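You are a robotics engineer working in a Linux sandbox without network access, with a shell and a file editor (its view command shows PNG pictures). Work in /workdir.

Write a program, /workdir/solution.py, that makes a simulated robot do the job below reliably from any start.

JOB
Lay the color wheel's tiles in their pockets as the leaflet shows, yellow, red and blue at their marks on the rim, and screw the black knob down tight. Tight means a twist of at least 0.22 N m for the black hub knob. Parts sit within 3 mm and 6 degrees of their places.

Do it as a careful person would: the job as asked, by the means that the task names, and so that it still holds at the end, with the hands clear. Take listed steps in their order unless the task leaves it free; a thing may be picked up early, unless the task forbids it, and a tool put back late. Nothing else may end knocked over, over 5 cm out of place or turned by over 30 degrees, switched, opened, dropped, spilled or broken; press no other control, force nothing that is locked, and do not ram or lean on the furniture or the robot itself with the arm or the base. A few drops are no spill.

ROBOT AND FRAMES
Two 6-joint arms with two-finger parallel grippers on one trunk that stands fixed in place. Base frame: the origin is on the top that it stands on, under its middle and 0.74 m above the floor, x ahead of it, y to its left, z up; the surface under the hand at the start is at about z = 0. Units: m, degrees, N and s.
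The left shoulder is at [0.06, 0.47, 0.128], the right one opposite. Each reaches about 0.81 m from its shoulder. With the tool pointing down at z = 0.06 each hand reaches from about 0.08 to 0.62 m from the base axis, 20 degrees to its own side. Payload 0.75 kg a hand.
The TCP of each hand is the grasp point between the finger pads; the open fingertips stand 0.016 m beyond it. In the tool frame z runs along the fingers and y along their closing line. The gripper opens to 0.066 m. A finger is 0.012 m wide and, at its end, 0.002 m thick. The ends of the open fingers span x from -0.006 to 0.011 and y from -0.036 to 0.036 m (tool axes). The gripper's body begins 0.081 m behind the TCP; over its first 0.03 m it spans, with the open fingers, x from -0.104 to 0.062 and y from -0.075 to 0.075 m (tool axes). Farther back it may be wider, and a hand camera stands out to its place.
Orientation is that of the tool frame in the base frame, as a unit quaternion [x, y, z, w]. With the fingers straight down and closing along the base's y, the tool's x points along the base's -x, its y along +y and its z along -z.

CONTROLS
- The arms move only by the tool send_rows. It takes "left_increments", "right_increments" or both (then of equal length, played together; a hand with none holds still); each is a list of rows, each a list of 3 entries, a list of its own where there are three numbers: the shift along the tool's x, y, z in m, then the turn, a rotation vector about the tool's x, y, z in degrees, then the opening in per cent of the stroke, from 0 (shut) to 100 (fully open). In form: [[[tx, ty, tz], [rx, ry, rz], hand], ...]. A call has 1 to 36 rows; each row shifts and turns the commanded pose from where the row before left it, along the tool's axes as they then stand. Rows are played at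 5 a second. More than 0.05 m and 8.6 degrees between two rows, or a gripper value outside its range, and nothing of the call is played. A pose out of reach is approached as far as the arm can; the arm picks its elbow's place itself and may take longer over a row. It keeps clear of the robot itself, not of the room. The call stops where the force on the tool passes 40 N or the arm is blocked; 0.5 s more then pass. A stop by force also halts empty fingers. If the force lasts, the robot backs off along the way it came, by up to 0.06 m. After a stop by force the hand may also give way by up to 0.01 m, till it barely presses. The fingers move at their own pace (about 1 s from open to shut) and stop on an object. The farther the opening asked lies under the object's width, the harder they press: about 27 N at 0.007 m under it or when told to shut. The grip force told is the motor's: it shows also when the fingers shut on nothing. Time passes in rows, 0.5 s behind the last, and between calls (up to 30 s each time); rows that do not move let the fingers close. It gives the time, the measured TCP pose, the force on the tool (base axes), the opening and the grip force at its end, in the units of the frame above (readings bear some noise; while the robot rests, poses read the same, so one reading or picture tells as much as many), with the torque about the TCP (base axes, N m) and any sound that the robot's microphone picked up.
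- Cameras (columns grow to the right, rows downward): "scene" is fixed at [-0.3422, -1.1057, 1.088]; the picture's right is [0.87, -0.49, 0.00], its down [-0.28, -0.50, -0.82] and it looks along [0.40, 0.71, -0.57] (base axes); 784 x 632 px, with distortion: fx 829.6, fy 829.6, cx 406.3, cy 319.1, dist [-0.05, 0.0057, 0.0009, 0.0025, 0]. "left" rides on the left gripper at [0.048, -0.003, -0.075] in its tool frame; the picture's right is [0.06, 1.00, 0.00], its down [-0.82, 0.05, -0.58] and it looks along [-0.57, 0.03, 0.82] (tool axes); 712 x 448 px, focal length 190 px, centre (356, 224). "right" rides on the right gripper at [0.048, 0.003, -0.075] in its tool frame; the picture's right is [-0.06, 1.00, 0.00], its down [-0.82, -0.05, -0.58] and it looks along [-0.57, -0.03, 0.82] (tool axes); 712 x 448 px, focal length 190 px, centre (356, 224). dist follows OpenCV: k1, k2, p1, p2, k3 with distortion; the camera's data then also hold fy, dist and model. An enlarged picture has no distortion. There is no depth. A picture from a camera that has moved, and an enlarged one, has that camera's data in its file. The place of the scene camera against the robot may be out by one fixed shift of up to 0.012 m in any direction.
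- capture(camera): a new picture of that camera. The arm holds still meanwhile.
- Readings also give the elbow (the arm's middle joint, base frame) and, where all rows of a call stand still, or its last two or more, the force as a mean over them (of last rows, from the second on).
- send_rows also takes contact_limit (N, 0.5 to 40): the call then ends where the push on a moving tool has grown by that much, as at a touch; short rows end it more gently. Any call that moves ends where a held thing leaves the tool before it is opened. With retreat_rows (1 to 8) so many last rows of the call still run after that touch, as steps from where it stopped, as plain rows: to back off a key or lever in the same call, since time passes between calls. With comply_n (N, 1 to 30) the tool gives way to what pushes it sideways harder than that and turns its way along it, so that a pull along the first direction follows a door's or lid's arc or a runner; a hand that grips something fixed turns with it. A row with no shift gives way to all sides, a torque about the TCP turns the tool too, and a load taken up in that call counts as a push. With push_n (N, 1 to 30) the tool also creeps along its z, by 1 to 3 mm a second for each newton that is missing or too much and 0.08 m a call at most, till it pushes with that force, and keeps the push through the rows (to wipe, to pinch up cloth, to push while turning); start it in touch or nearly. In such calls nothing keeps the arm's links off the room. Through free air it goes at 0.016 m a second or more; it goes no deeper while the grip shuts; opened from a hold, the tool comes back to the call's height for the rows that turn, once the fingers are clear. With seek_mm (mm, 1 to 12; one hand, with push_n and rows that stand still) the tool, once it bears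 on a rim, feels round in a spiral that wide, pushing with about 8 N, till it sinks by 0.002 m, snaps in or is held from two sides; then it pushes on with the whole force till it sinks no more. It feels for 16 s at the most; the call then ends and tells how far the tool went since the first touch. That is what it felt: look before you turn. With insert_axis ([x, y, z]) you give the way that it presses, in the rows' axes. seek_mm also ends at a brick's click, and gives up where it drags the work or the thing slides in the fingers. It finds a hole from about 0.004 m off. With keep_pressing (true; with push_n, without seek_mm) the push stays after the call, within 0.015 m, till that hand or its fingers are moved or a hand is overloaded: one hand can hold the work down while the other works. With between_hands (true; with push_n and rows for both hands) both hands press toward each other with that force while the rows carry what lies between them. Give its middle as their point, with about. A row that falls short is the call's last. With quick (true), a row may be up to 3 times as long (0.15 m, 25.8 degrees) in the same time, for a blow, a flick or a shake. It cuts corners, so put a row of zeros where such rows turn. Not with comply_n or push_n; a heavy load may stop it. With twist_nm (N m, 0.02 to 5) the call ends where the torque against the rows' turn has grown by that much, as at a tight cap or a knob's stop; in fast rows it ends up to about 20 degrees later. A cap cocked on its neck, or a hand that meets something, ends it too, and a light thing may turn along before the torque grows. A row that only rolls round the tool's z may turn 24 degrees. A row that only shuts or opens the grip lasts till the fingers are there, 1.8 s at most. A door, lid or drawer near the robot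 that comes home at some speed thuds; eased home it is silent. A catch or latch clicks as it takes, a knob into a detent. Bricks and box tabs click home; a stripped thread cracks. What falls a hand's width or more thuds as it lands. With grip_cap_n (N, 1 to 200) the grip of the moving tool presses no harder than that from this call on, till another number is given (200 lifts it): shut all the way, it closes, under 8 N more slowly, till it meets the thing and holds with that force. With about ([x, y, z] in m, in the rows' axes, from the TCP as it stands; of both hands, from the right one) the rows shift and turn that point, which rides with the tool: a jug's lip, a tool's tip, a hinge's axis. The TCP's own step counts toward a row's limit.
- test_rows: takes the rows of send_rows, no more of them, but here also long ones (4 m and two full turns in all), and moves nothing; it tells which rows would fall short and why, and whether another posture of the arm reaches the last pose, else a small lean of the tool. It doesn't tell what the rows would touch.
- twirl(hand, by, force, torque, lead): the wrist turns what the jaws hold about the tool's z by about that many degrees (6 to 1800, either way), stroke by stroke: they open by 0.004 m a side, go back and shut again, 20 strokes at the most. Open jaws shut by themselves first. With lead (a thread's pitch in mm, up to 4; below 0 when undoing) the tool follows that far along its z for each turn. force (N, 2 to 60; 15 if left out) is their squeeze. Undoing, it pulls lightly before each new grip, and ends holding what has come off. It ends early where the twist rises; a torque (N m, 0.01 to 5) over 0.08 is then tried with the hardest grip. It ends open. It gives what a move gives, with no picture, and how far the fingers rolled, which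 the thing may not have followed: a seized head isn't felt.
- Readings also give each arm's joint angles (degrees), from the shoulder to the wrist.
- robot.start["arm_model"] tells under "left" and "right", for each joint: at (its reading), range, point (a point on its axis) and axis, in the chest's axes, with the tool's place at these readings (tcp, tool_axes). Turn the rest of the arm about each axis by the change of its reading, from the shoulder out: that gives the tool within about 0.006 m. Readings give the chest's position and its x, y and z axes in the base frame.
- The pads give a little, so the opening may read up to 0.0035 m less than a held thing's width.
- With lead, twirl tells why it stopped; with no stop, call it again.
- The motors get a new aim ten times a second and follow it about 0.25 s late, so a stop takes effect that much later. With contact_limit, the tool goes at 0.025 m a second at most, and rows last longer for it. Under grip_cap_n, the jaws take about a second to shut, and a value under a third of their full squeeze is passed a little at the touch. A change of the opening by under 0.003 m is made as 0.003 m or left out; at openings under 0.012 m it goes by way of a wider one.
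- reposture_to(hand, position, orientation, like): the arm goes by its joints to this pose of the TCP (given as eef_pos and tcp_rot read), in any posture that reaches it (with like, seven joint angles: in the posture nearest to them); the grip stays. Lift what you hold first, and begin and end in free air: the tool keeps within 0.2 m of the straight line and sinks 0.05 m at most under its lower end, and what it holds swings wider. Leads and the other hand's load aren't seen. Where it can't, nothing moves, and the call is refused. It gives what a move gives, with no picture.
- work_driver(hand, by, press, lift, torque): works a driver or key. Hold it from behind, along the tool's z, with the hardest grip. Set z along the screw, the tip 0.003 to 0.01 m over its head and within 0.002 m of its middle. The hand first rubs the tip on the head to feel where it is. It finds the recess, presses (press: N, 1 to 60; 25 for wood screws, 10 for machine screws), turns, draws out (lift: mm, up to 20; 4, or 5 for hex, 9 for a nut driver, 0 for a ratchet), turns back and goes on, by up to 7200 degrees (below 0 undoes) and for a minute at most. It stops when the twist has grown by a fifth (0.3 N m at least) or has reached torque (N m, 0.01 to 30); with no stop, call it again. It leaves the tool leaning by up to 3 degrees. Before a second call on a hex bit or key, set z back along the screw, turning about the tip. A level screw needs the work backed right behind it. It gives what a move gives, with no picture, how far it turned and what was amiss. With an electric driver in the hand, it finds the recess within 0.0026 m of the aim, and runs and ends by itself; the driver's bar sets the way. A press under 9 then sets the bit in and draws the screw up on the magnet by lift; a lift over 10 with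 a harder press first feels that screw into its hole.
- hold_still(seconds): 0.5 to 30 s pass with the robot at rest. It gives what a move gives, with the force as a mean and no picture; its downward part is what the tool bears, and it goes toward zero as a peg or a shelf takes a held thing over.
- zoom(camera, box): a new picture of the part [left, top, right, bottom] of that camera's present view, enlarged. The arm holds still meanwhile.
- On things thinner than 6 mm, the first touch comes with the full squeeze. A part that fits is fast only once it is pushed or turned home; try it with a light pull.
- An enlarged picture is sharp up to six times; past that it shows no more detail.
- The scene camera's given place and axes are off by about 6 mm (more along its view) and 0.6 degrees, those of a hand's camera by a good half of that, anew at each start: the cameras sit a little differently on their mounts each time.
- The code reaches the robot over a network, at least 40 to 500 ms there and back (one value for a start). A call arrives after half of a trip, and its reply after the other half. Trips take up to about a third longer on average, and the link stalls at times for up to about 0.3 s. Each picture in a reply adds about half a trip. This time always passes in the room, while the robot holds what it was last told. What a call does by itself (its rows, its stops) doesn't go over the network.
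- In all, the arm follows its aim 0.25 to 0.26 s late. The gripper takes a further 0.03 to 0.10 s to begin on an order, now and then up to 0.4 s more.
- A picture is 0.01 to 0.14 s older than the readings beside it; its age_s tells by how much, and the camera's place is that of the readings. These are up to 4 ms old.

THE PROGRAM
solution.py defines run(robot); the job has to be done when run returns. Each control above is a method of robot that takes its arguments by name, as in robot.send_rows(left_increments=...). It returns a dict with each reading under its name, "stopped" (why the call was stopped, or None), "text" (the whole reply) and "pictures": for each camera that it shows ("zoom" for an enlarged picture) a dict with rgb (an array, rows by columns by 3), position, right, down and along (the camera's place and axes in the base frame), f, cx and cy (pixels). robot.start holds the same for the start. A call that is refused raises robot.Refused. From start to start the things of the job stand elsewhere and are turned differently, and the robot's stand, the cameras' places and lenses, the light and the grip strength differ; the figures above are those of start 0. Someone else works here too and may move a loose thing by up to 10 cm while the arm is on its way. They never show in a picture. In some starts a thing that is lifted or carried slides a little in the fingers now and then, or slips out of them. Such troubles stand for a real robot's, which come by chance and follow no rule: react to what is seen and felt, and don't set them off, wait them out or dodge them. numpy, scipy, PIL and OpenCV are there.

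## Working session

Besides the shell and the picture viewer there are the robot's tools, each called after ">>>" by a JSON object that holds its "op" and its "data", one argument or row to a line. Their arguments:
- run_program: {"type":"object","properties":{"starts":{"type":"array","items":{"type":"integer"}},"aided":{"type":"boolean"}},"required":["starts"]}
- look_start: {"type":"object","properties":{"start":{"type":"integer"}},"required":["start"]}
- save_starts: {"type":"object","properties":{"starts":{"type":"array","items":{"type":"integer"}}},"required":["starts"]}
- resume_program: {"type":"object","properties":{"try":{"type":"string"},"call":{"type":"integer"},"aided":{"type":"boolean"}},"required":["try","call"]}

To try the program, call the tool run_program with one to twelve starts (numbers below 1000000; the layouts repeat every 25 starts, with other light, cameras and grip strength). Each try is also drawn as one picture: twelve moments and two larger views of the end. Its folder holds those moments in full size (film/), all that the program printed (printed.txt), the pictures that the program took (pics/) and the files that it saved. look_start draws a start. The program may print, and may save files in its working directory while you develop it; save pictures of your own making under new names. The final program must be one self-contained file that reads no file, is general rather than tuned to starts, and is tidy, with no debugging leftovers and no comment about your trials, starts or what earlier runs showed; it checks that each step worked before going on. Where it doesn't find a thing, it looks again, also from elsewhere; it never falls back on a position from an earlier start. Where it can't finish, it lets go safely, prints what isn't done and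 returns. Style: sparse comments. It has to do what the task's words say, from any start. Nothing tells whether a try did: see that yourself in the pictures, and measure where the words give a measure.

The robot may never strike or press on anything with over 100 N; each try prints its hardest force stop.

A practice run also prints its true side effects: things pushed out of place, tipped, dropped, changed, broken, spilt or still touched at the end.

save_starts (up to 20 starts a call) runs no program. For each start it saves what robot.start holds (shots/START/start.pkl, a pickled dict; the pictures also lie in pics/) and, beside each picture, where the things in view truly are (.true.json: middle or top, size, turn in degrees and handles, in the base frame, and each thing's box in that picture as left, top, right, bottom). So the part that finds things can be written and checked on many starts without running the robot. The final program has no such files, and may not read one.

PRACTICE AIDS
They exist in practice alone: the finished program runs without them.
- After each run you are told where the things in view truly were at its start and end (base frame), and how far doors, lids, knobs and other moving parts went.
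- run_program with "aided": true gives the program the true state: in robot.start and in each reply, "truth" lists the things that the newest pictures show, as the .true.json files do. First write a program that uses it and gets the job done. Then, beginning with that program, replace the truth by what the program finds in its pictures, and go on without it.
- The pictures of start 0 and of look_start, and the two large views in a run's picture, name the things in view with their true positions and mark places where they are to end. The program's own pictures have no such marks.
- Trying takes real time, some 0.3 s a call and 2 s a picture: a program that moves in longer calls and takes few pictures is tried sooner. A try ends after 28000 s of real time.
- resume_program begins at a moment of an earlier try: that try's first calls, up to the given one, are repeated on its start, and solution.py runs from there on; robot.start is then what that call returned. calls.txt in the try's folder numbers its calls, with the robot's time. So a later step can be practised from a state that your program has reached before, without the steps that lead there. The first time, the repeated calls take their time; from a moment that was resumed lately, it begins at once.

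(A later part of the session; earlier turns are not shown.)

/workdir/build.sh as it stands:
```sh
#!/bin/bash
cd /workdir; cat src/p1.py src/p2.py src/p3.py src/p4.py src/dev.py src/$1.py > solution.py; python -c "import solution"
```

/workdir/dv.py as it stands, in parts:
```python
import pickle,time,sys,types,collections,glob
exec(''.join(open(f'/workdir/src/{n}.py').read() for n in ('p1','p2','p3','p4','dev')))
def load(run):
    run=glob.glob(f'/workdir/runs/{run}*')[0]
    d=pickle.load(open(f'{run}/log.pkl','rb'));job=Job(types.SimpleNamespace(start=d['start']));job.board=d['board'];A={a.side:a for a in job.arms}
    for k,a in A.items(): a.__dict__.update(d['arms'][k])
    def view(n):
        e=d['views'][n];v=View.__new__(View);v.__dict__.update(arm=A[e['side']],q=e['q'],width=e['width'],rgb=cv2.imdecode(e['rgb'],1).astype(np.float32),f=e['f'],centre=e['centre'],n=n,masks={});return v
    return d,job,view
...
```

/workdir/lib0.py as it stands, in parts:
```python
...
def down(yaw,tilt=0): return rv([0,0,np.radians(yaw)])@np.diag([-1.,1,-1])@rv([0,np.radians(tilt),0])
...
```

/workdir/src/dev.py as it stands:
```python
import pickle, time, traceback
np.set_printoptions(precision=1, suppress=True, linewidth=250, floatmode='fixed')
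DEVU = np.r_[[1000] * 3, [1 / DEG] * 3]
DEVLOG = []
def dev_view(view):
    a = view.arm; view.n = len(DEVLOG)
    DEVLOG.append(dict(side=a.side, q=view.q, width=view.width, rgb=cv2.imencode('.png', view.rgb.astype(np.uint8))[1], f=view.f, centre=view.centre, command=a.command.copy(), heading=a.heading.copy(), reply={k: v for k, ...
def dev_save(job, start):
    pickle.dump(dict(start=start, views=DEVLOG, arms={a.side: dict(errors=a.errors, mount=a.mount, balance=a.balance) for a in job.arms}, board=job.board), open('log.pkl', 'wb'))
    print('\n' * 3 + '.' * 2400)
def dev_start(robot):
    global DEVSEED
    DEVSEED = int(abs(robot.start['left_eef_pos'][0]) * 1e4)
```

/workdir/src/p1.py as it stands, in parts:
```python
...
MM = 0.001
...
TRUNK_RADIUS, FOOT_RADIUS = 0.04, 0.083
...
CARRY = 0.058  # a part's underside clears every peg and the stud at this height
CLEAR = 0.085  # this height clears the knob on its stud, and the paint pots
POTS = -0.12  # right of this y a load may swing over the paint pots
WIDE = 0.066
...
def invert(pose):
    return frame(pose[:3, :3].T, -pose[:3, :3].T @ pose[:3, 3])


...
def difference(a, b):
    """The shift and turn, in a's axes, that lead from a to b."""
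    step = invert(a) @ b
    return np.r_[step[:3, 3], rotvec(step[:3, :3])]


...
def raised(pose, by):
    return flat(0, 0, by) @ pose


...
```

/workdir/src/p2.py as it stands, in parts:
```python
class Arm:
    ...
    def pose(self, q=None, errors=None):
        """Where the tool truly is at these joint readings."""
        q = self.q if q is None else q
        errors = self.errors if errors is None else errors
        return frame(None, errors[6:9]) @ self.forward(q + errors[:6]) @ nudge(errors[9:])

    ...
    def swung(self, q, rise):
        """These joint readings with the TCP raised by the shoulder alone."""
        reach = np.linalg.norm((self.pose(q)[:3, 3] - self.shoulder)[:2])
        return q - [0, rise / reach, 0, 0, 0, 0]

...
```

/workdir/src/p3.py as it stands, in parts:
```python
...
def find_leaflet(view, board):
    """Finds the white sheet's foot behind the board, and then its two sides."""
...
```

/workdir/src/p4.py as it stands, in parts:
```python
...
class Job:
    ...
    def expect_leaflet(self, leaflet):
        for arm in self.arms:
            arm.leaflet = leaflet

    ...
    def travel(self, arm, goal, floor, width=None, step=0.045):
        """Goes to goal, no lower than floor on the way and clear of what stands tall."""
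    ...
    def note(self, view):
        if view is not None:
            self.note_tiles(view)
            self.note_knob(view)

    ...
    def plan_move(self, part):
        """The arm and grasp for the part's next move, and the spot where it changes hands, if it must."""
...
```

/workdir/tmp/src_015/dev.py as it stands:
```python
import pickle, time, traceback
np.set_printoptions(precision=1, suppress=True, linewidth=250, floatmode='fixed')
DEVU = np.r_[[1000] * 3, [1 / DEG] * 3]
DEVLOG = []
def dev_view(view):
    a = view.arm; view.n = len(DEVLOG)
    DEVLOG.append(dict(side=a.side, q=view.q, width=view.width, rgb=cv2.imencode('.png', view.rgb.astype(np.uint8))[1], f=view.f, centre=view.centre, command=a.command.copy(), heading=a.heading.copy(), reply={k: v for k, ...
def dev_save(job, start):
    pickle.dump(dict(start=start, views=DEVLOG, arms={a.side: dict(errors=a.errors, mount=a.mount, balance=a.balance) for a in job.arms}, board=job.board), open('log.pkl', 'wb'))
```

View /workdir/tmp/a.png

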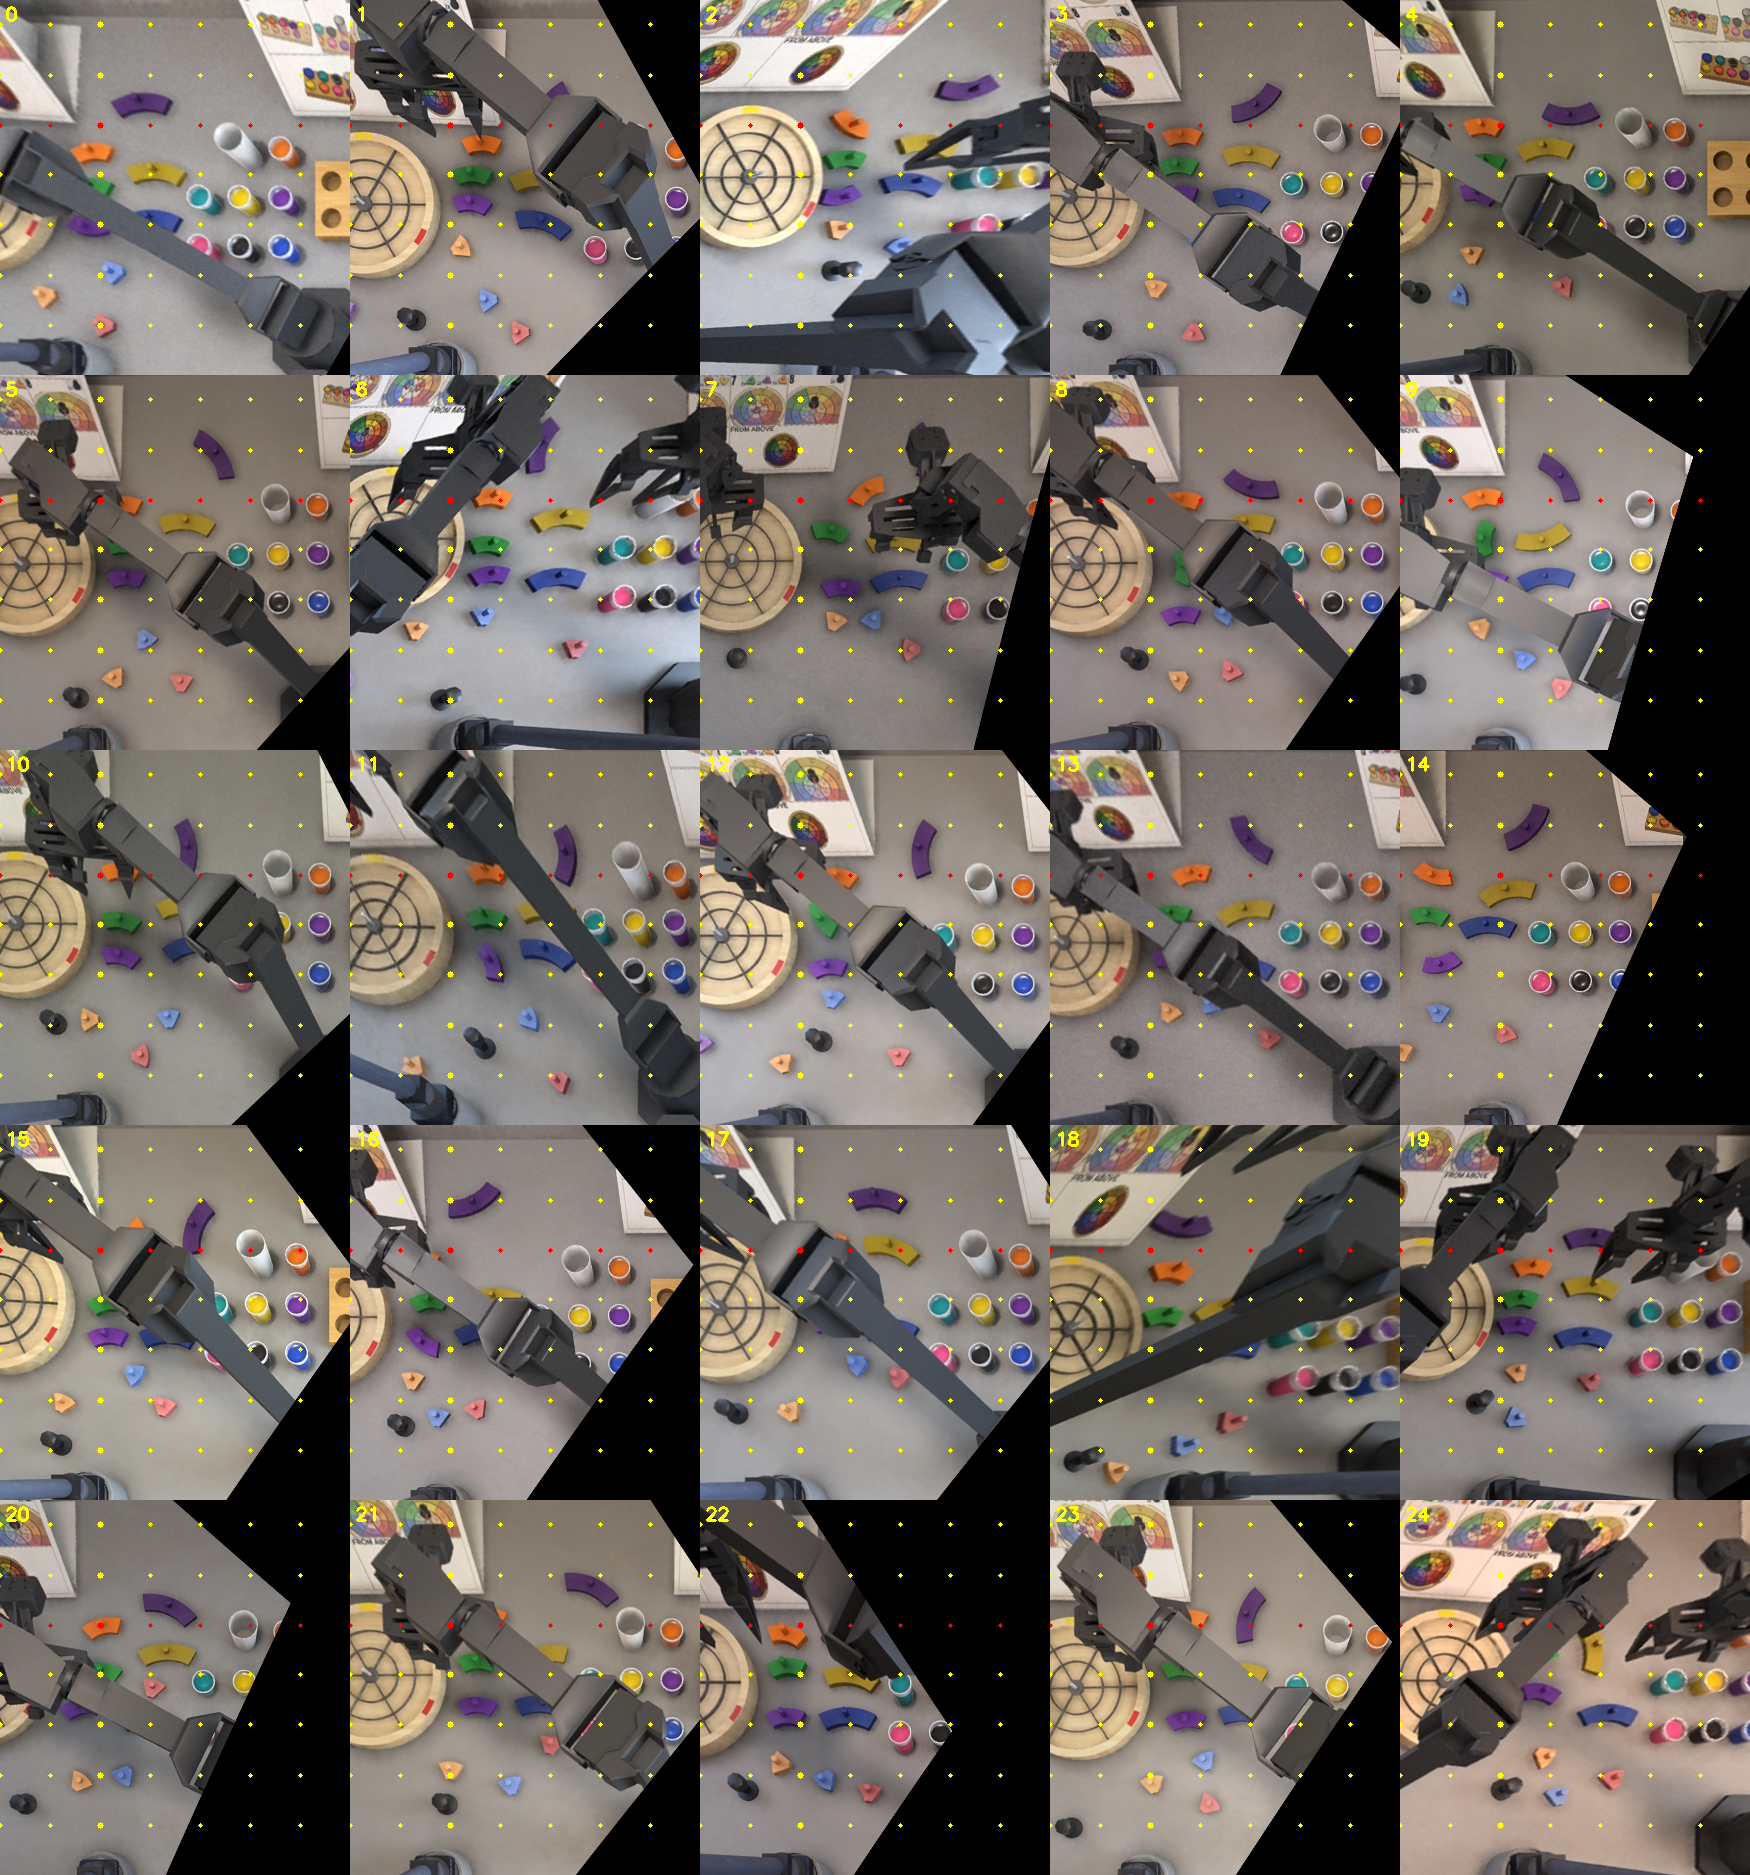

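```bash
cd /workdir && cat > ed.py <<'E'
class F:
    def __init__(s,n): s.p=f'/workdir/src/{n}.py'; s.s=open(s.p).read()
    def __enter__(s): return s
    def __exit__(s,t,*a):
        if t is None: open(s.p,'w').write(s.s)
    def rep(s,a,b,n=1):
        assert s.s.count(a)==n,(a,s.s.count(a)); s.s=s.s.replace(a,b)
    def between(s,a,b,new):
        i=s.s.index(a);j=s.s.index(b,i); s.s=s.s[:i]+new+s.s[j:]
E
python - <<'E'
from ed import F
with F('p1') as f:
    f.rep('''POTS = -0.12  # right of this y a load may swing over the paint pots
''','''POTS = 0.25  # this far right of the board, the hand or its load may come over the pots
''')
with F('p4') as f:
    f.rep('''        if min(arm.pose()[1, 3], goal[1, 3]) < POTS:
            floor = max(floor, CLEAR)
''','')
    f.rep('''    # Moving about
''','''    def by_pots(self, pose):
        return pose[1, 3] < self.board[1, 3] - POTS

    # Moving about
''')
    f.rep('''        options = sorted((abs(tilt) / 10 + abs(turn) / 90, tilt, turn)
                         for tilt in (0, 12, -12, 24, -24) for turn in range(-180, 180, 15))
''','''        # A tilt above zero brings the hand's bulky side down.
        options = sorted((abs(tilt) / 10 + abs(turn) / 90 + 3 * (tilt > 12 and self.by_pots(start)), tilt, turn)
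                         for tilt in (0, 12, -12, 24, -24, -32, -40) for turn in range(-180, 180, 15))
''')
    f.rep("self.travel(arm, raised(part.pose @ grasp, lift), CLEAR - 0.01, WIDE)","self.travel(arm, raised(part.pose @ grasp, lift), CLEAR, WIDE)")
    f.rep('''        self.travel(arm, raised(target, CARRY - target[2, 3]) @ invert(arm.held), CARRY, step=0.03)
''','''        floor = CLEAR if self.by_pots(arm.pose()) or self.by_pots(target) else CARRY
        self.travel(arm, raised(target, CARRY - target[2, 3]) @ invert(arm.held), floor, step=0.03)
''')
    f.between("            height = difference(target, view.tool @ held)[2]","            print(' set'",'''            felt = difference(target, view.tool @ held)
            height, miss = felt[2], (felt + difference(target, view.tool @ seen)) / 2
            entering = difference(target, arm.pose(arm.swung(arm.q, part.entry - height)) @ held)
            overhang = part.overhang(miss if pushes else entering) if spot is None else 0
''')
    f.rep("if pushes and (height + miss[2]) / 2 < deep and overhang < 1.6 * MM:","if pushes and miss[2] < deep and overhang < 1.5 * MM:")
    f.rep("elif overhang > 0.012:","elif part.overhang(miss) > 0.012:")
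E
cat > tmp/z.py <<'E'
import sys; sys.path.insert(0,'/workdir')
from dv import *
for run in ('018_start114','018_start118','018_start149','018_start109'):
    d,job,view=load(run);L,R=job.arms
    job.expect_leaflet(find_leaflet(view(7),job.board))
    for n in range(7,22): job.note(view(n))
    job.plan_move(job.tiles[4])
E
python tmp/z.py | grep -v "^knob"; ./build.sh x0
```

```text
foot 0.23
leaflet [560.0 332.9] -1.0 0.192 0.234 29 [19.0 25.0]
dark purple tile right 7.0 turn 165 tilt 32 [590.1 -62.2   0.0] [252.0  -8.0] t 0.0
foot 0.21
leaflet [518.2 193.8] 0.0 0.282 0.146 30 [25.0 24.0]
dark purple tile right 5.0 turn -90 tilt 40 [546.1 -54.8   0.0] None t 0.0
foot 0.22
leaflet [558.9 145.3] -3.5 0.174 0.254 30 [20.0 25.0]
dark purple tile right 6.4 turn 105 tilt 32 [ 636.0 -186.8    0.0] [236.0  48.0] t 0.0
foot 0.22
leaflet [553.7 273.8] 2.0 0.166 0.260 29 [20.5 25.0]
dark purple tile right 4.7 turn -75 tilt 12 [559.9 -94.2   0.0] [172.0  64.0] t 0.0
```

```bash
cd /workdir && python - <<'E'
from ed import F
with F('p4') as f:
    f.between("        # A tilt above zero brings","        best = (np.inf, None)",'''        options = sorted((cost + abs(turn) / 90 + 2 * (tilt > 12 and self.by_pots(start)), tilt, turn)
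                         for tilt, cost in TILTS.items() for turn in range(-180, 180, 15))
''')
with F('p1') as f:
    f.rep('''TRUNK_RADIUS, FOOT''','''# Tilts of a grasp and their costs; those above zero bring the hand's bulky side down.
TILTS = {0: 0.0, 12: 1.2, -12: 1.2, 24: 2.4, -24: 2.4, -32: 4.5, -40: 7.0}
TRUNK_RADIUS, FOOT''')
E
python tmp/z.py | grep "^dark"; ./build.sh x0
```

```text
dark purple tile right 8.3 turn 165 tilt 32 [590.1 -62.2   0.0] [252.0  -8.0] t 0.0
dark purple tile right 6.3 turn -105 tilt 32 [546.1 -54.8   0.0] None t 0.0
dark purple tile right 7.2 turn -60 tilt 24 [ 636.0 -186.8    0.0] [236.0  48.0] t 0.0
dark purple tile right 4.7 turn -75 tilt 12 [559.9 -94.2   0.0] [172.0  64.0] t 0.0
```

>>> {"op": "run_program", "data": {
  "starts": [139,143,105,108,111,115,116,117]
}}

```text
start 139: the program ran to its end; ended at 964 s after 524 calls; force stops 0; side effects: none; picture: runs/019_start139/film.png
truly, at the start (base frame, m): round wheel board middle [0.371, 0.338, 0.023], turned -90.0 degrees; light yellow tile middle [0.158, 0.617, 0.012], turned -140.0 degrees; light orange tile middle [0.148, 0.195, 0.012], turned -90.0 degrees; light red tile middle [0.182, -0.01, 0.012], turned -130.0 degrees; light purple tile middle [0.193, 0.419, 0.012], turned -100.0 degrees; light blue tile middle [0.225, 0.121, 0.012], turned -95.0 degrees; light green tile middle [0.24, 0.544, 0.012], turned -117.0 degrees; bright yellow tile middle [0.419, 0.542, 0.012], turned 76.0 degrees; bright orange tile middle [0.503, 0.126, 0.012], turned 72.0 degrees; bright red tile middle [0.331, 0.553, 0.012], turned -94.0 degrees; bright purple tile middle [0.327, 0.114, 0.012], turned 103.0 degrees; bright blue tile middle [0.489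, 0.539, 0.012], turned -86.0 degrees; bright green tile middle [0.42, 0.137, 0.012], turned -95.0 degrees; dark yellow tile middle [0.466, -0.02, 0.012], turned -79.0 degrees; dark orange tile middle [0.331, 0.72, 0.012], turned 102.0 degrees; dark red tile middle [0.587, 0.612, 0.012], turned -120.0 degrees
truly, at the end (base frame, m): round wheel board middle [0.365, 0.341, 0.023], turned -92.0 degrees; light yellow tile middle [0.397, 0.339, 0.032], turned -92.0 degrees; light orange tile middle [0.38, 0.312, 0.032], turned -152.0 degrees; light red tile middle [0.348, 0.313, 0.032], turned 148.0 degrees; light purple tile middle [0.332, 0.342, 0.032], turned 87.0 degrees; light blue tile middle [0.351, 0.37, 0.032], turned 28.0 degrees; light green tile middle [0.382, 0.369, 0.032], turned -32.0 degrees; bright yellow tile middle [0.431, 0.338, 0.032], turned -92.0 degrees; bright orange tile middle [0.396, 0.283, 0.032], turned -152.0 degrees; bright red tile middle [0.329, 0.286, 0.032], turned 148.0 degrees; bright purple tile middle [0.299, 0.344, 0.032], turned 88.0 degrees; bright blue tile middle [0.334, 0.399, 0.032], turned 28.0 degrees; bright green tile middle [0.4, 0.396, 0.032], turned -32.0 degrees; dark yellow tile middle [0.463, 0.336, 0.032], turned -92.0 degrees; dark orange tile middle [0.411, 0.254, 0.032], turned -152.0 degrees; dark red tile middle [0.312, 0.258, 0.032], turned 148.0 degrees
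0.0271
 tighten 0.52 -50.3 -49.2 0.0271
 knob 195 0.82 55 [-0.1 -0.0 29.2 -0.1 -0.3  0.0]
Done.



.............................................................................................................................................................................................................................................................................................................................................................................................................................................................................................................................................................................................................................................................................................................................................................................................................................................................................................................................................................................................................................................................................................................................................................................................................................................................................................................................................................................................................................................................................................................................................................................................................................................................................................................................................................................................................................................................................................................................................................................................................................................................................................................................................................................................................................................................................................................................................................................................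...................................................................................................

start 143: the program ran to its end; ended at 1068 s after 538 calls; force stops 0; side effects: none; picture: runs/019_start143/film.png
truly, at the start (base frame, m): round wheel board middle [0.33, 0.195, 0.023], turned -90.0 degrees; light yellow tile middle [0.117, 0.579, 0.012], turned -58.0 degrees; light orange tile middle [0.062, 0.077, 0.012], turned 22.0 degrees; light red tile middle [0.156, -0.143, 0.012], turned -130.0 degrees; light purple tile middle [0.206, 0.4, 0.012], turned -100.0 degrees; light blue tile middle [0.11, -0.051, 0.012], turned -121.0 degrees; light green tile middle [0.224, 0.481, 0.012], turned -61.0 degrees; bright yellow tile middle [0.384, 0.411, 0.012], turned -85.0 degrees; bright orange tile middle [0.455, -0.027, 0.012], turned -97.0 degrees; bright red tile middle [0.288, 0.378, 0.012], turned -163.0 degrees; bright purple tile middle [0.266, -0.005, 0.012], turned -75.0 degrees; bright blue tile middle [0.455, 0.398, 0.012], turned -108.0 degrees; bright green tile middle [0.367, -0.01, 0.012], turned -89.0 degrees; dark yellow tile middle [0.38, -0.129, 0.012], turned -78.0 degrees; dark orange tile middle [0.301, 0.493, 0.012], turned -86.0 degrees; dark red tile middle [0.483, 0.56, 0.012], turned -126.0 degrees
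truly, at the end (base frame, m): round wheel board middle [0.328, 0.196, 0.023], turned -90.0 degrees; light yellow tile middle [0.361, 0.195, 0.032], turned -90.0 degrees; light orange tile middle [0.344, 0.169, 0.032], turned -150.0 degrees; light red tile middle [0.312, 0.169, 0.032], turned 150.0 degrees; light purple tile middle [0.296, 0.196, 0.032], turned 90.0 degrees; light blue tile middle [0.313, 0.225, 0.032], turned 30.0 degrees; light green tile middle [0.345, 0.224, 0.032], turned -30.0 degrees; bright yellow tile middle [0.394, 0.196, 0.032], turned -90.0 degrees; bright orange tile middle [0.36, 0.138, 0.032], turned -151.0 degrees; bright red tile middle [0.295, 0.139, 0.032], turned 150.0 degrees; bright purple tile middle [0.262, 0.196, 0.032], turned 90.0 degrees; bright blue tile middle [0.296, 0.253, 0.032], turned 30.0 degrees; bright green tile middle [0.362, 0.253, 0.032], turned -30.0 degrees; dark yellow tile middle [0.426, 0.195, 0.032], turned -91.0 degrees; dark orange tile middle [0.377, 0.111, 0.032], turned -150.0 degrees; dark red tile middle [0.279, 0.111, 0.032], turned 150.0 degrees
 3.6 0.027
 tighten 0.48 3.5 5.1 0.0274
 knob 200 0.93 55 [ 0.1 -0.3 28.2  0.3 -0.1  0.0]
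Done.



.......................................................................................................................................................................................................................................................................................................................................................................................................................................................................................................................................................................................................................................................................................................................................................................................................................................................................................................................................................................................................................................................................................................................................................................................................................................................................................................................................................................................................................................................................................................................................................................................................................................................................................................................................................................................................................................................................................................................................................................................................................................................................................................................................................................................................................................................................................................................................................................................................................................................................................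.........

start 105: the program ran to its end; ended at 1133 s after 629 calls; force stops 0; side effects: none; picture: runs/019_start105/film.png
truly, at the start (base frame, m): round wheel board middle [0.367, 0.138, 0.023], turned -90.0 degrees; light yellow tile middle [0.228, 0.537, 0.012], turned 117.0 degrees; light orange tile middle [0.141, -0.037, 0.012], turned -62.0 degrees; light red tile middle [0.131, -0.17, 0.012], turned -93.0 degrees; light purple tile middle [0.167, 0.305, 0.012], turned 162.0 degrees; light blue tile middle [0.221, -0.098, 0.012], turned 117.0 degrees; light green tile middle [0.237, 0.365, 0.012], turned -118.0 degrees; bright yellow tile middle [0.423, 0.341, 0.012], turned -52.0 degrees; bright orange tile middle [0.488, -0.056, 0.012], turned -89.0 degrees; bright red tile middle [0.341, 0.343, 0.012], turned -97.0 degrees; bright purple tile middle [0.342, -0.062, 0.012], turned -90.0 degrees; bright blue tile middle [0.504, 0.336, 0.012], turned -92.0 degrees; bright green tile middle [0.406, -0.061, 0.012], turned -96.0 degrees; dark yellow tile middle [0.449, -0.184, 0.012], turned -96.0 degrees; dark orange tile middle [0.359, 0.468, 0.012], turned -91.0 degrees; dark red tile middle [0.613, 0.469, 0.012], turned -137.0 degrees
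truly, at the end (base frame, m): round wheel board middle [0.39, 0.128, 0.023], turned -91.0 degrees; light yellow tile middle [0.421, 0.127, 0.032], turned -91.0 degrees; light orange tile middle [0.405, 0.099, 0.032], turned -151.0 degrees; light red tile middle [0.372, 0.1, 0.032], turned 149.0 degrees; light purple tile middle [0.357, 0.129, 0.032], turned 89.0 degrees; light blue tile middle [0.374, 0.156, 0.032], turned 29.0 degrees; light green tile middle [0.407, 0.155, 0.032], turned -31.0 degrees; bright yellow tile middle [0.456, 0.127, 0.032], turned -91.0 degrees; bright orange tile middle [0.422, 0.071, 0.032], turned -151.0 degrees; bright red tile middle [0.355, 0.072, 0.032], turned 149.0 degrees; bright purple tile middle [0.324, 0.129, 0.032], turned 89.0 degrees; bright blue tile middle [0.358, 0.185, 0.032], turned 29.0 degrees; bright green tile middle [0.424, 0.184, 0.032], turned -31.0 degrees; dark yellow tile middle [0.488, 0.126, 0.032], turned -91.0 degrees; dark orange tile middle [0.437, 0.042, 0.032], turned -151.0 degrees; dark red tile middle [0.339, 0.044, 0.032], turned 149.0 degrees
 0.027
 tighten 0.52 -62.9 -60.9 0.0268
 knob 233 0.89 54 [ 0.1 -0.0 29.2 -0.1 -0.2 -0.0]
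Done.



.......................................................................................................................................................................................................................................................................................................................................................................................................................................................................................................................................................................................................................................................................................................................................................................................................................................................................................................................................................................................................................................................................................................................................................................................................................................................................................................................................................................................................................................................................................................................................................................................................................................................................................................................................................................................................................................................................................................................................................................................................................................................................................................................................................................................................................................................................................................................................................................................................................................................................................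.........

start 108: the program ran to its end; ended at 1175 s after 673 calls; force stops 0; side effects: none; picture: runs/019_start108/film.png
truly, at the start (base frame, m): round wheel board middle [0.362, 0.137, 0.023], turned -89.0 degrees; light yellow tile middle [0.25, 0.524, 0.012], turned -127.0 degrees; light orange tile middle [0.139, -0.058, 0.012], turned 31.0 degrees; light red tile middle [0.152, -0.159, 0.012], turned -124.0 degrees; light purple tile middle [0.271, 0.355, 0.012], turned -2.0 degrees; light blue tile middle [0.27, -0.144, 0.012], turned 175.0 degrees; light green tile middle [0.13, 0.272, 0.012], turned -163.0 degrees; bright yellow tile middle [0.408, 0.347, 0.012], turned -76.0 degrees; bright orange tile middle [0.496, -0.062, 0.012], turned -90.0 degrees; bright red tile middle [0.341, 0.354, 0.012], turned -95.0 degrees; bright purple tile middle [0.266, -0.058, 0.012], turned -86.0 degrees; bright blue tile middle [0.496, 0.352, 0.012], turned -90.0 degrees; bright green tile middle [0.364, -0.063, 0.012], turned -176.0 degrees; dark yellow tile middle [0.446, -0.192, 0.012], turned -82.0 degrees; dark orange tile middle [0.349, 0.482, 0.012], turned -84.0 degrees; dark red tile middle [0.583, 0.45, 0.012], turned -123.0 degrees
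truly, at the end (base frame, m): round wheel board middle [0.358, 0.141, 0.023], turned -91.0 degrees; light yellow tile middle [0.391, 0.141, 0.032], turned -91.0 degrees; light orange tile middle [0.374, 0.112, 0.032], turned -151.0 degrees; light red tile middle [0.342, 0.113, 0.032], turned 149.0 degrees; light purple tile middle [0.326, 0.142, 0.032], turned 89.0 degrees; light blue tile middle [0.343, 0.169, 0.032], turned 29.0 degrees; light green tile middle [0.375, 0.169, 0.032], turned -31.0 degrees; bright yellow tile middle [0.424, 0.139, 0.032], turned -91.0 degrees; bright orange tile middle [0.39, 0.083, 0.032], turned -151.0 degrees; bright red tile middle [0.324, 0.085, 0.032], turned 149.0 degrees; bright purple tile middle [0.292, 0.142, 0.032], turned 89.0 degrees; bright blue tile middle [0.326, 0.199, 0.032], turned 29.0 degrees; bright green tile middle [0.392, 0.197, 0.032], turned -31.0 degrees; dark yellow tile middle [0.457, 0.14, 0.032], turned -91.0 degrees; dark orange tile middle [0.406, 0.055, 0.032], turned -151.0 degrees; dark red tile middle [0.308, 0.056, 0.032], turned 149.0 degrees
0.0281
 tighten 0.52 -70.7 -69.0 0.0281
 knob 255 0.82 56 [ 0.4 -0.0 27.7 -0.8  0.6 -0.0]
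Done.



.......................................................................................................................................................................................................................................................................................................................................................................................................................................................................................................................................................................................................................................................................................................................................................................................................................................................................................................................................................................................................................................................................................................................................................................................................................................................................................................................................................................................................................................................................................................................................................................................................................................................................................................................................................................................................................................................................................................................................................................................................................................................................................................................................................................................................................................................................................................................................................................................................................................................................................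.........

start 111: the program ran to its end; ended at 1028 s after 640 calls; force stops 0; side effects: none; picture: runs/019_start111/film.png
truly, at the start (base frame, m): round wheel board middle [0.373, 0.145, 0.023], turned -90.0 degrees; light yellow tile middle [0.214, 0.446, 0.012], turned -10.0 degrees; light orange tile middle [0.106, 0.078, 0.012], turned -48.0 degrees; light red tile middle [0.084, -0.211, 0.012], turned 42.0 degrees; light purple tile middle [0.122, 0.326, 0.012], turned 163.0 degrees; light blue tile middle [0.205, -0.146, 0.012], turned -168.0 degrees; light green tile middle [0.239, 0.337, 0.012], turned 100.0 degrees; bright yellow tile middle [0.435, 0.347, 0.012], turned -95.0 degrees; bright orange tile middle [0.496, -0.062, 0.012], turned -90.0 degrees; bright red tile middle [0.326, 0.342, 0.012], turned -94.0 degrees; bright purple tile middle [0.318, -0.07, 0.012], turned -158.0 degrees; bright blue tile middle [0.511, 0.355, 0.012], turned -89.0 degrees; bright green tile middle [0.405, -0.06, 0.012], turned -91.0 degrees; dark yellow tile middle [0.422, -0.18, 0.012], turned -90.0 degrees; dark orange tile middle [0.341, 0.479, 0.012], turned -73.0 degrees; dark red tile middle [0.582, 0.467, 0.012], turned -98.0 degrees
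truly, at the end (base frame, m): round wheel board middle [0.37, 0.148, 0.023], turned -92.0 degrees; light yellow tile middle [0.402, 0.146, 0.032], turned -93.0 degrees; light orange tile middle [0.385, 0.119, 0.032], turned -151.0 degrees; light red tile middle [0.353, 0.12, 0.032], turned 148.0 degrees; light purple tile middle [0.337, 0.149, 0.032], turned 88.0 degrees; light blue tile middle [0.354, 0.177, 0.032], turned 28.0 degrees; light green tile middle [0.387, 0.175, 0.032], turned -32.0 degrees; bright yellow tile middle [0.435, 0.145, 0.032], turned -92.0 degrees; bright orange tile middle [0.4, 0.089, 0.032], turned -152.0 degrees; bright red tile middle [0.335, 0.092, 0.032], turned 148.0 degrees; bright purple tile middle [0.304, 0.149, 0.032], turned 88.0 degrees; bright blue tile middle [0.338, 0.206, 0.032], turned 28.0 degrees; bright green tile middle [0.405, 0.203, 0.032], turned -32.0 degrees; dark yellow tile middle [0.468, 0.144, 0.032], turned -92.0 degrees; dark orange tile middle [0.416, 0.061, 0.032], turned -152.0 degrees; dark red tile middle [0.318, 0.064, 0.032], turned 148.0 degrees
0.0269
 tighten 0.50 -61.5 -59.5 0.0269
 knob 242 0.80 56 [ 0.2 -0.2 28.1 -0.1  0.4  0.0]
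Done.



.......................................................................................................................................................................................................................................................................................................................................................................................................................................................................................................................................................................................................................................................................................................................................................................................................................................................................................................................................................................................................................................................................................................................................................................................................................................................................................................................................................................................................................................................................................................................................................................................................................................................................................................................................................................................................................................................................................................................................................................................................................................................................................................................................................................................................................................................................................................................................................................................................................................................................................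.........

start 115: the program ran to its end; ended at 1195 s after 576 calls; force stops 0; side effects: none; picture: runs/019_start115/film.png
truly, at the start (base frame, m): round wheel board middle [0.392, 0.193, 0.023], turned -93.0 degrees; light yellow tile middle [0.195, 0.562, 0.012], turned 3.0 degrees; light orange tile middle [0.194, 0.077, 0.012], turned -116.0 degrees; light red tile middle [0.187, -0.125, 0.012], turned -104.0 degrees; light purple tile middle [0.207, 0.38, 0.012], turned 6.0 degrees; light blue tile middle [0.256, -0.063, 0.012], turned 147.0 degrees; light green tile middle [0.281, 0.393, 0.012], turned -123.0 degrees; bright yellow tile middle [0.404, 0.4, 0.012], turned -96.0 degrees; bright orange tile middle [0.525, -0.075, 0.012], turned -167.0 degrees; bright red tile middle [0.342, 0.402, 0.012], turned -90.0 degrees; bright purple tile middle [0.328, -0.012, 0.012], turned -88.0 degrees; bright blue tile middle [0.482, 0.398, 0.012], turned -102.0 degrees; bright green tile middle [0.393, -0.013, 0.012], turned -82.0 degrees; dark yellow tile middle [0.429, -0.136, 0.012], turned -98.0 degrees; dark orange tile middle [0.345, 0.52, 0.012], turned -90.0 degrees; dark red tile middle [0.629, 0.519, 0.012], turned -46.0 degrees
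truly, at the end (base frame, m): round wheel board middle [0.39, 0.195, 0.023], turned -94.0 degrees; light yellow tile middle [0.421, 0.192, 0.032], turned -94.0 degrees; light orange tile middle [0.404, 0.165, 0.032], turned -154.0 degrees; light red tile middle [0.372, 0.168, 0.032], turned 147.0 degrees; light purple tile middle [0.358, 0.197, 0.032], turned 86.0 degrees; light blue tile middle [0.376, 0.224, 0.032], turned 27.0 degrees; light green tile middle [0.408, 0.222, 0.032], turned -34.0 degrees; bright yellow tile middle [0.456, 0.19, 0.032], turned -94.0 degrees; bright orange tile middle [0.419, 0.136, 0.032], turned -154.0 degrees; bright red tile middle [0.353, 0.14, 0.032], turned 146.0 degrees; bright purple tile middle [0.324, 0.199, 0.032], turned 86.0 degrees; bright blue tile middle [0.361, 0.254, 0.032], turned 26.0 degrees; bright green tile middle [0.427, 0.25, 0.032], turned -34.0 degrees; dark yellow tile middle [0.488, 0.188, 0.032], turned -94.0 degrees; dark orange tile middle [0.433, 0.107, 0.032], turned -154.0 degrees; dark red tile middle [0.335, 0.113, 0.032], turned 146.0 degrees
0 0.027
 tighten 0.50 -34.6 -32.5 0.027
 knob 213 0.80 54 [ 0.0 -0.0 29.5 -0.3  0.2  0.0]
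Done.



.......................................................................................................................................................................................................................................................................................................................................................................................................................................................................................................................................................................................................................................................................................................................................................................................................................................................................................................................................................................................................................................................................................................................................................................................................................................................................................................................................................................................................................................................................................................................................................................................................................................................................................................................................................................................................................................................................................................................................................................................................................................................................................................................................................................................................................................................................................................................................................................................................................................................................................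.........

start 116: the program ran to its end; ended at 1023 s after 560 calls; force stops 0; side effects: none; picture: runs/019_start116/film.png
truly, at the start (base frame, m): round wheel board middle [0.382, 0.252, 0.023], turned -91.0 degrees; light yellow tile middle [0.157, 0.581, 0.012], turned -149.0 degrees; light orange tile middle [0.258, 0.071, 0.012], turned -96.0 degrees; light red tile middle [0.199, -0.057, 0.012], turned -66.0 degrees; light purple tile middle [0.281, 0.44, 0.012], turned -95.0 degrees; light blue tile middle [0.183, 0.021, 0.012], turned -97.0 degrees; light green tile middle [0.203, 0.496, 0.012], turned 118.0 degrees; bright yellow tile middle [0.426, 0.488, 0.012], turned -84.0 degrees; bright orange tile middle [0.502, 0.056, 0.012], turned -90.0 degrees; bright red tile middle [0.364, 0.448, 0.012], turned -92.0 degrees; bright purple tile middle [0.338, 0.049, 0.012], turned 51.0 degrees; bright blue tile middle [0.496, 0.452, 0.012], turned -90.0 degrees; bright green tile middle [0.418, 0.037, 0.012], turned -85.0 degrees; dark yellow tile middle [0.423, -0.091, 0.012], turned -89.0 degrees; dark orange tile middle [0.337, 0.569, 0.012], turned -80.0 degrees; dark red tile middle [0.619, 0.561, 0.012], turned 4.0 degrees
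truly, at the end (base frame, m): round wheel board middle [0.378, 0.254, 0.023], turned -92.0 degrees; light yellow tile middle [0.41, 0.253, 0.032], turned -91.0 degrees; light orange tile middle [0.392, 0.226, 0.032], turned -152.0 degrees; light red tile middle [0.36, 0.227, 0.032], turned 148.0 degrees; light purple tile middle [0.345, 0.256, 0.032], turned 88.0 degrees; light blue tile middle [0.362, 0.283, 0.032], turned 29.0 degrees; light green tile middle [0.394, 0.282, 0.032], turned -32.0 degrees; bright yellow tile middle [0.443, 0.253, 0.032], turned -92.0 degrees; bright orange tile middle [0.408, 0.196, 0.032], turned -152.0 degrees; bright red tile middle [0.343, 0.198, 0.032], turned 148.0 degrees; bright purple tile middle [0.312, 0.256, 0.032], turned 89.0 degrees; bright blue tile middle [0.346, 0.312, 0.032], turned 28.0 degrees; bright green tile middle [0.412, 0.311, 0.032], turned -31.0 degrees; dark yellow tile middle [0.476, 0.251, 0.032], turned -92.0 degrees; dark orange tile middle [0.424, 0.167, 0.032], turned -152.0 degrees; dark red tile middle [0.326, 0.17, 0.032], turned 148.0 degrees
0.0271
 tighten 0.50 -72.8 -70.5 0.0271
 knob 213 0.83 54 [ 0.0  0.1 27.9 -0.7  0.1 -0.0]
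Done.



.......................................................................................................................................................................................................................................................................................................................................................................................................................................................................................................................................................................................................................................................................................................................................................................................................................................................................................................................................................................................................................................................................................................................................................................................................................................................................................................................................................................................................................................................................................................................................................................................................................................................................................................................................................................................................................................................................................................................................................................................................................................................................................................................................................................................................................................................................................................................................................................................................................................................................................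.........

start 117: the program ran to its end; ended at 1158 s after 576 calls; force stops 0; side effects: none; picture: runs/019_start117/film.png
truly, at the start (base frame, m): round wheel board middle [0.38, 0.145, 0.023], turned -90.0 degrees; light yellow tile middle [0.272, 0.471, 0.012], turned -172.0 degrees; light orange tile middle [0.181, 0.019, 0.012], turned -64.0 degrees; light red tile middle [0.253, -0.199, 0.012], turned 15.0 degrees; light purple tile middle [0.193, 0.322, 0.012], turned -112.0 degrees; light blue tile middle [0.279, -0.116, 0.012], turned 28.0 degrees; light green tile middle [0.202, 0.416, 0.012], turned -171.0 degrees; bright yellow tile middle [0.42, 0.347, 0.012], turned -89.0 degrees; bright orange tile middle [0.519, -0.057, 0.012], turned -87.0 degrees; bright red tile middle [0.338, 0.346, 0.012], turned -81.0 degrees; bright purple tile middle [0.356, -0.061, 0.012], turned -98.0 degrees; bright blue tile middle [0.499, 0.347, 0.012], turned -89.0 degrees; bright green tile middle [0.431, -0.057, 0.012], turned -97.0 degrees; dark yellow tile middle [0.507, -0.181, 0.012], turned -106.0 degrees; dark orange tile middle [0.351, 0.481, 0.012], turned -96.0 degrees; dark red tile middle [0.636, 0.504, 0.012], turned 20.0 degrees
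truly, at the end (base frame, m): round wheel board middle [0.375, 0.15, 0.023], turned -91.0 degrees; light yellow tile middle [0.408, 0.149, 0.032], turned -91.0 degrees; light orange tile middle [0.39, 0.121, 0.032], turned -151.0 degrees; light red tile middle [0.359, 0.121, 0.032], turned 149.0 degrees; light purple tile middle [0.343, 0.15, 0.032], turned 89.0 degrees; light blue tile middle [0.36, 0.178, 0.032], turned 29.0 degrees; light green tile middle [0.393, 0.177, 0.032], turned -31.0 degrees; bright yellow tile middle [0.441, 0.148, 0.032], turned -92.0 degrees; bright orange tile middle [0.407, 0.092, 0.032], turned -151.0 degrees; bright red tile middle [0.341, 0.094, 0.032], turned 149.0 degrees; bright purple tile middle [0.309, 0.151, 0.032], turned 89.0 degrees; bright blue tile middle [0.344, 0.208, 0.032], turned 29.0 degrees; bright green tile middle [0.409, 0.206, 0.032], turned -32.0 degrees; dark yellow tile middle [0.473, 0.147, 0.032], turned -91.0 degrees; dark orange tile middle [0.423, 0.064, 0.032], turned -151.0 degrees; dark red tile middle [0.324, 0.065, 0.032], turned 149.0 degrees
0.0272
 tighten 0.47 -77.7 -75.6 0.0272
 knob 213 0.87 55 [-0.1 -0.2 29.2 -0.8  0.4 -0.0]
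Done.



.......................................................................................................................................................................................................................................................................................................................................................................................................................................................................................................................................................................................................................................................................................................................................................................................................................................................................................................................................................................................................................................................................................................................................................................................................................................................................................................................................................................................................................................................................................................................................................................................................................................................................................................................................................................................................................................................................................................................................................................................................................................................................................................................................................................................................................................................................................................................................................................................................................................................................................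.........
```

```bash
cd /workdir; python st.py 019_; cp solution.py tmp/solution_019.py; grep -n "^ grip\|^ knob\|^ stroke\|^ tighten" runs/019_start105/printed.txt | cut -c1-150; awk -F'|' '/^ set/ && NF==3 {print FILENAME, FNR, $2}' runs/019_start105/printed.txt | awk '{gsub(/[\[\]]/," "); if ($5*$5+$6*$6>2.2) print}'
```

```text
== 019_start105
   33  board? 0.13 264 29
   34 Trying again: the board was lost from view.
   44  board? 0.12 281 38
   45 Trying again: the board was lost from view.
   55  board? 0.08 318 46
== 019_start108
   160 Trying again: the bright green tile did not go down.
   167 Trying again: the bright green tile is not where it was.
== 019_start111
== 019_start115
   31 Trying again: the dark blue tile is not where it was.
== 019_start116
   100 Trying again: the dark orange tile is not where it was.
== 019_start117
   79 Trying again: the dark purple tile is not where it was.
== 019_start139
   114 Trying again: the bright green tile is not where it was.
== 019_start143
   20 missing ['light orange tile']
   177 !! 613.7 left hand out of reach, approached as far as the arm can row 34 (row 34: the arm would meet the robot's body; short by 0.005 m and 0.0 degrees) [0.3, 3.8, 1.0] 0.0659
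   178 Trying again: the left arm did not get there (out of reach).
S 145 looks 4.8 max 18; descents 1.20; first ok 0.85; pushes 1.46
seat 145 share [0.5  0.74 0.82 0.99] overhang [0.4  0.7  1.42 2.  ]
inspect 177 share [0.   0.   0.93 1.  ] overhang [0.5  0.8  1.59 2.  ]
down overhang [0.5 0.9 1.2] h [-1.5  0.2  0.7  1.6  3.7] share [0.7  0.83 0.97]
307: knob 222 0.86 56 [-0.0  0.4 34.8 -1.1  0.6  0.0]
308: grip | 0.94 [ 0.4  0.8 -0.0] [ -1.4  -1.5 -35.8   0.3  -0.2   0.0]
309: knob 223 0.84 55 [-0.0  0.2 36.1 -0.6  0.6  0.0]
310: grip | 0.88 [-0.2 -0.1 -0.0] [ 0.4 -0.3 -0.1 -0.1 -0.1 -0.1]
311: stroke 0.11 [3.7, -3.7, -0.7] 0.0277
312: knob 224 0.79 53 [-0.1  0.2 34.9 -0.2  0.6 -0.0]
313: grip | 0.88 [-1.2  1.5  0.1] [ 0.1 -1.7  0.9  0.1 -0.2  0.1]
314: knob 225 0.81 54 [ 0.0  0.3 34.6  0.1  0.0  0.0]
315: grip | 0.88 [-0.1 -0.0  0.0] [-1.8  1.2  0.1 -0.3 -0.0 -0.1]
316: knob 226 0.76 54 [-0.1  0.1 35.3  0.2  1.0  0.0]
317: grip | 0.88 [-0.3  0.3 -0.0] [-1.2 -0.5  0.6  0.0 -0.2  0.0]
318: stroke 0.16 [2.6, -2.1, -0.4] 0.0288
319: knob 227 0.79 57 [ 0.0  0.3 33.4 -0.3  0.4 -0.0]
320: grip | 0.88 [ 0.0  0.2 -0.0] [-0.4  0.1  0.9  0.0  0.0  0.1]
321: stroke 0.14 [-0.9, 0.6, -0.1] 0.0268
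322: knob 228 0.79 56 [-0.0  0.1 32.9  0.4  0.6 -0.0]
323: grip | 0.90 [-0.3  0.8 -0.3] [ 0.6 -0.4  0.7  0.0 -0.1  0.6]
324: stroke 0.11 [-3.2, 2.4, -1.3] 0.0284
325: knob 229 0.81 57 [-0.0  0.2 31.6 -0.1  0.2 -0.0]
326: grip | 0.89 [-0.3  0.6 -0.1] [ 0.3 -1.0  2.1  0.2 -0.0  0.3]
327: stroke 0.10 [-0.7, 1.9, -0.4] 0.0286
328: knob 230 0.78 60 [ 0.0  0.2 30.7  0.1  0.2 -0.0]
329: grip | 0.90 [-0.7  1.5 -0.3] [ 0.2 -0.3  2.1 -0.1 -0.4  0.2]
330: stroke 0.09 [1.6, -1.5, 0.3] 0.0268
331: knob 231 0.81 59 [ 0.0  0.2 29.8 -0.4  0.7  0.0]
332: grip | 0.88 [-0.2  0.6 -0.2] [ 0.3  0.2  1.5 -0.1 -0.1  0.8]
333: stroke 0.10 [-0.2, -0.2, -0.2] 0.0288
334: knob 232 0.80 60 [ 0.0  0.3 28.4 -0.0  0.0 -0.0]
335: grip | 0.89 [-0.2 -0.1  0.0] [-0.3 -0.3  1.4  0.1 -0.1  0.4]
337: stroke -0.25 [1.6, 0.3, 0.2] 0.0279
338: tighten 0.24 -76.2 -75.1 0.0274
339: tighten 0.32 -72.7 -71.1 0.0272
340: tighten 0.35 -69.3 -67.4 0.0272
341: tighten 0.41 -66.2 -64.5 0.027
342: tighten 0.39 -64.5 -62.9 0.027
343: tighten 0.52 -62.9 -60.9 0.0268
344: knob 233 0.89 54 [ 0.1 -0.0 29.2 -0.1 -0.2 -0.0]
runs/019_start105/printed.txt 56  0.08 318  -0.9  1.6  1.0  1.0  
runs/019_start105/printed.txt 65  0.87 337   1.3 -1.1  0.6 -0.0  
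```

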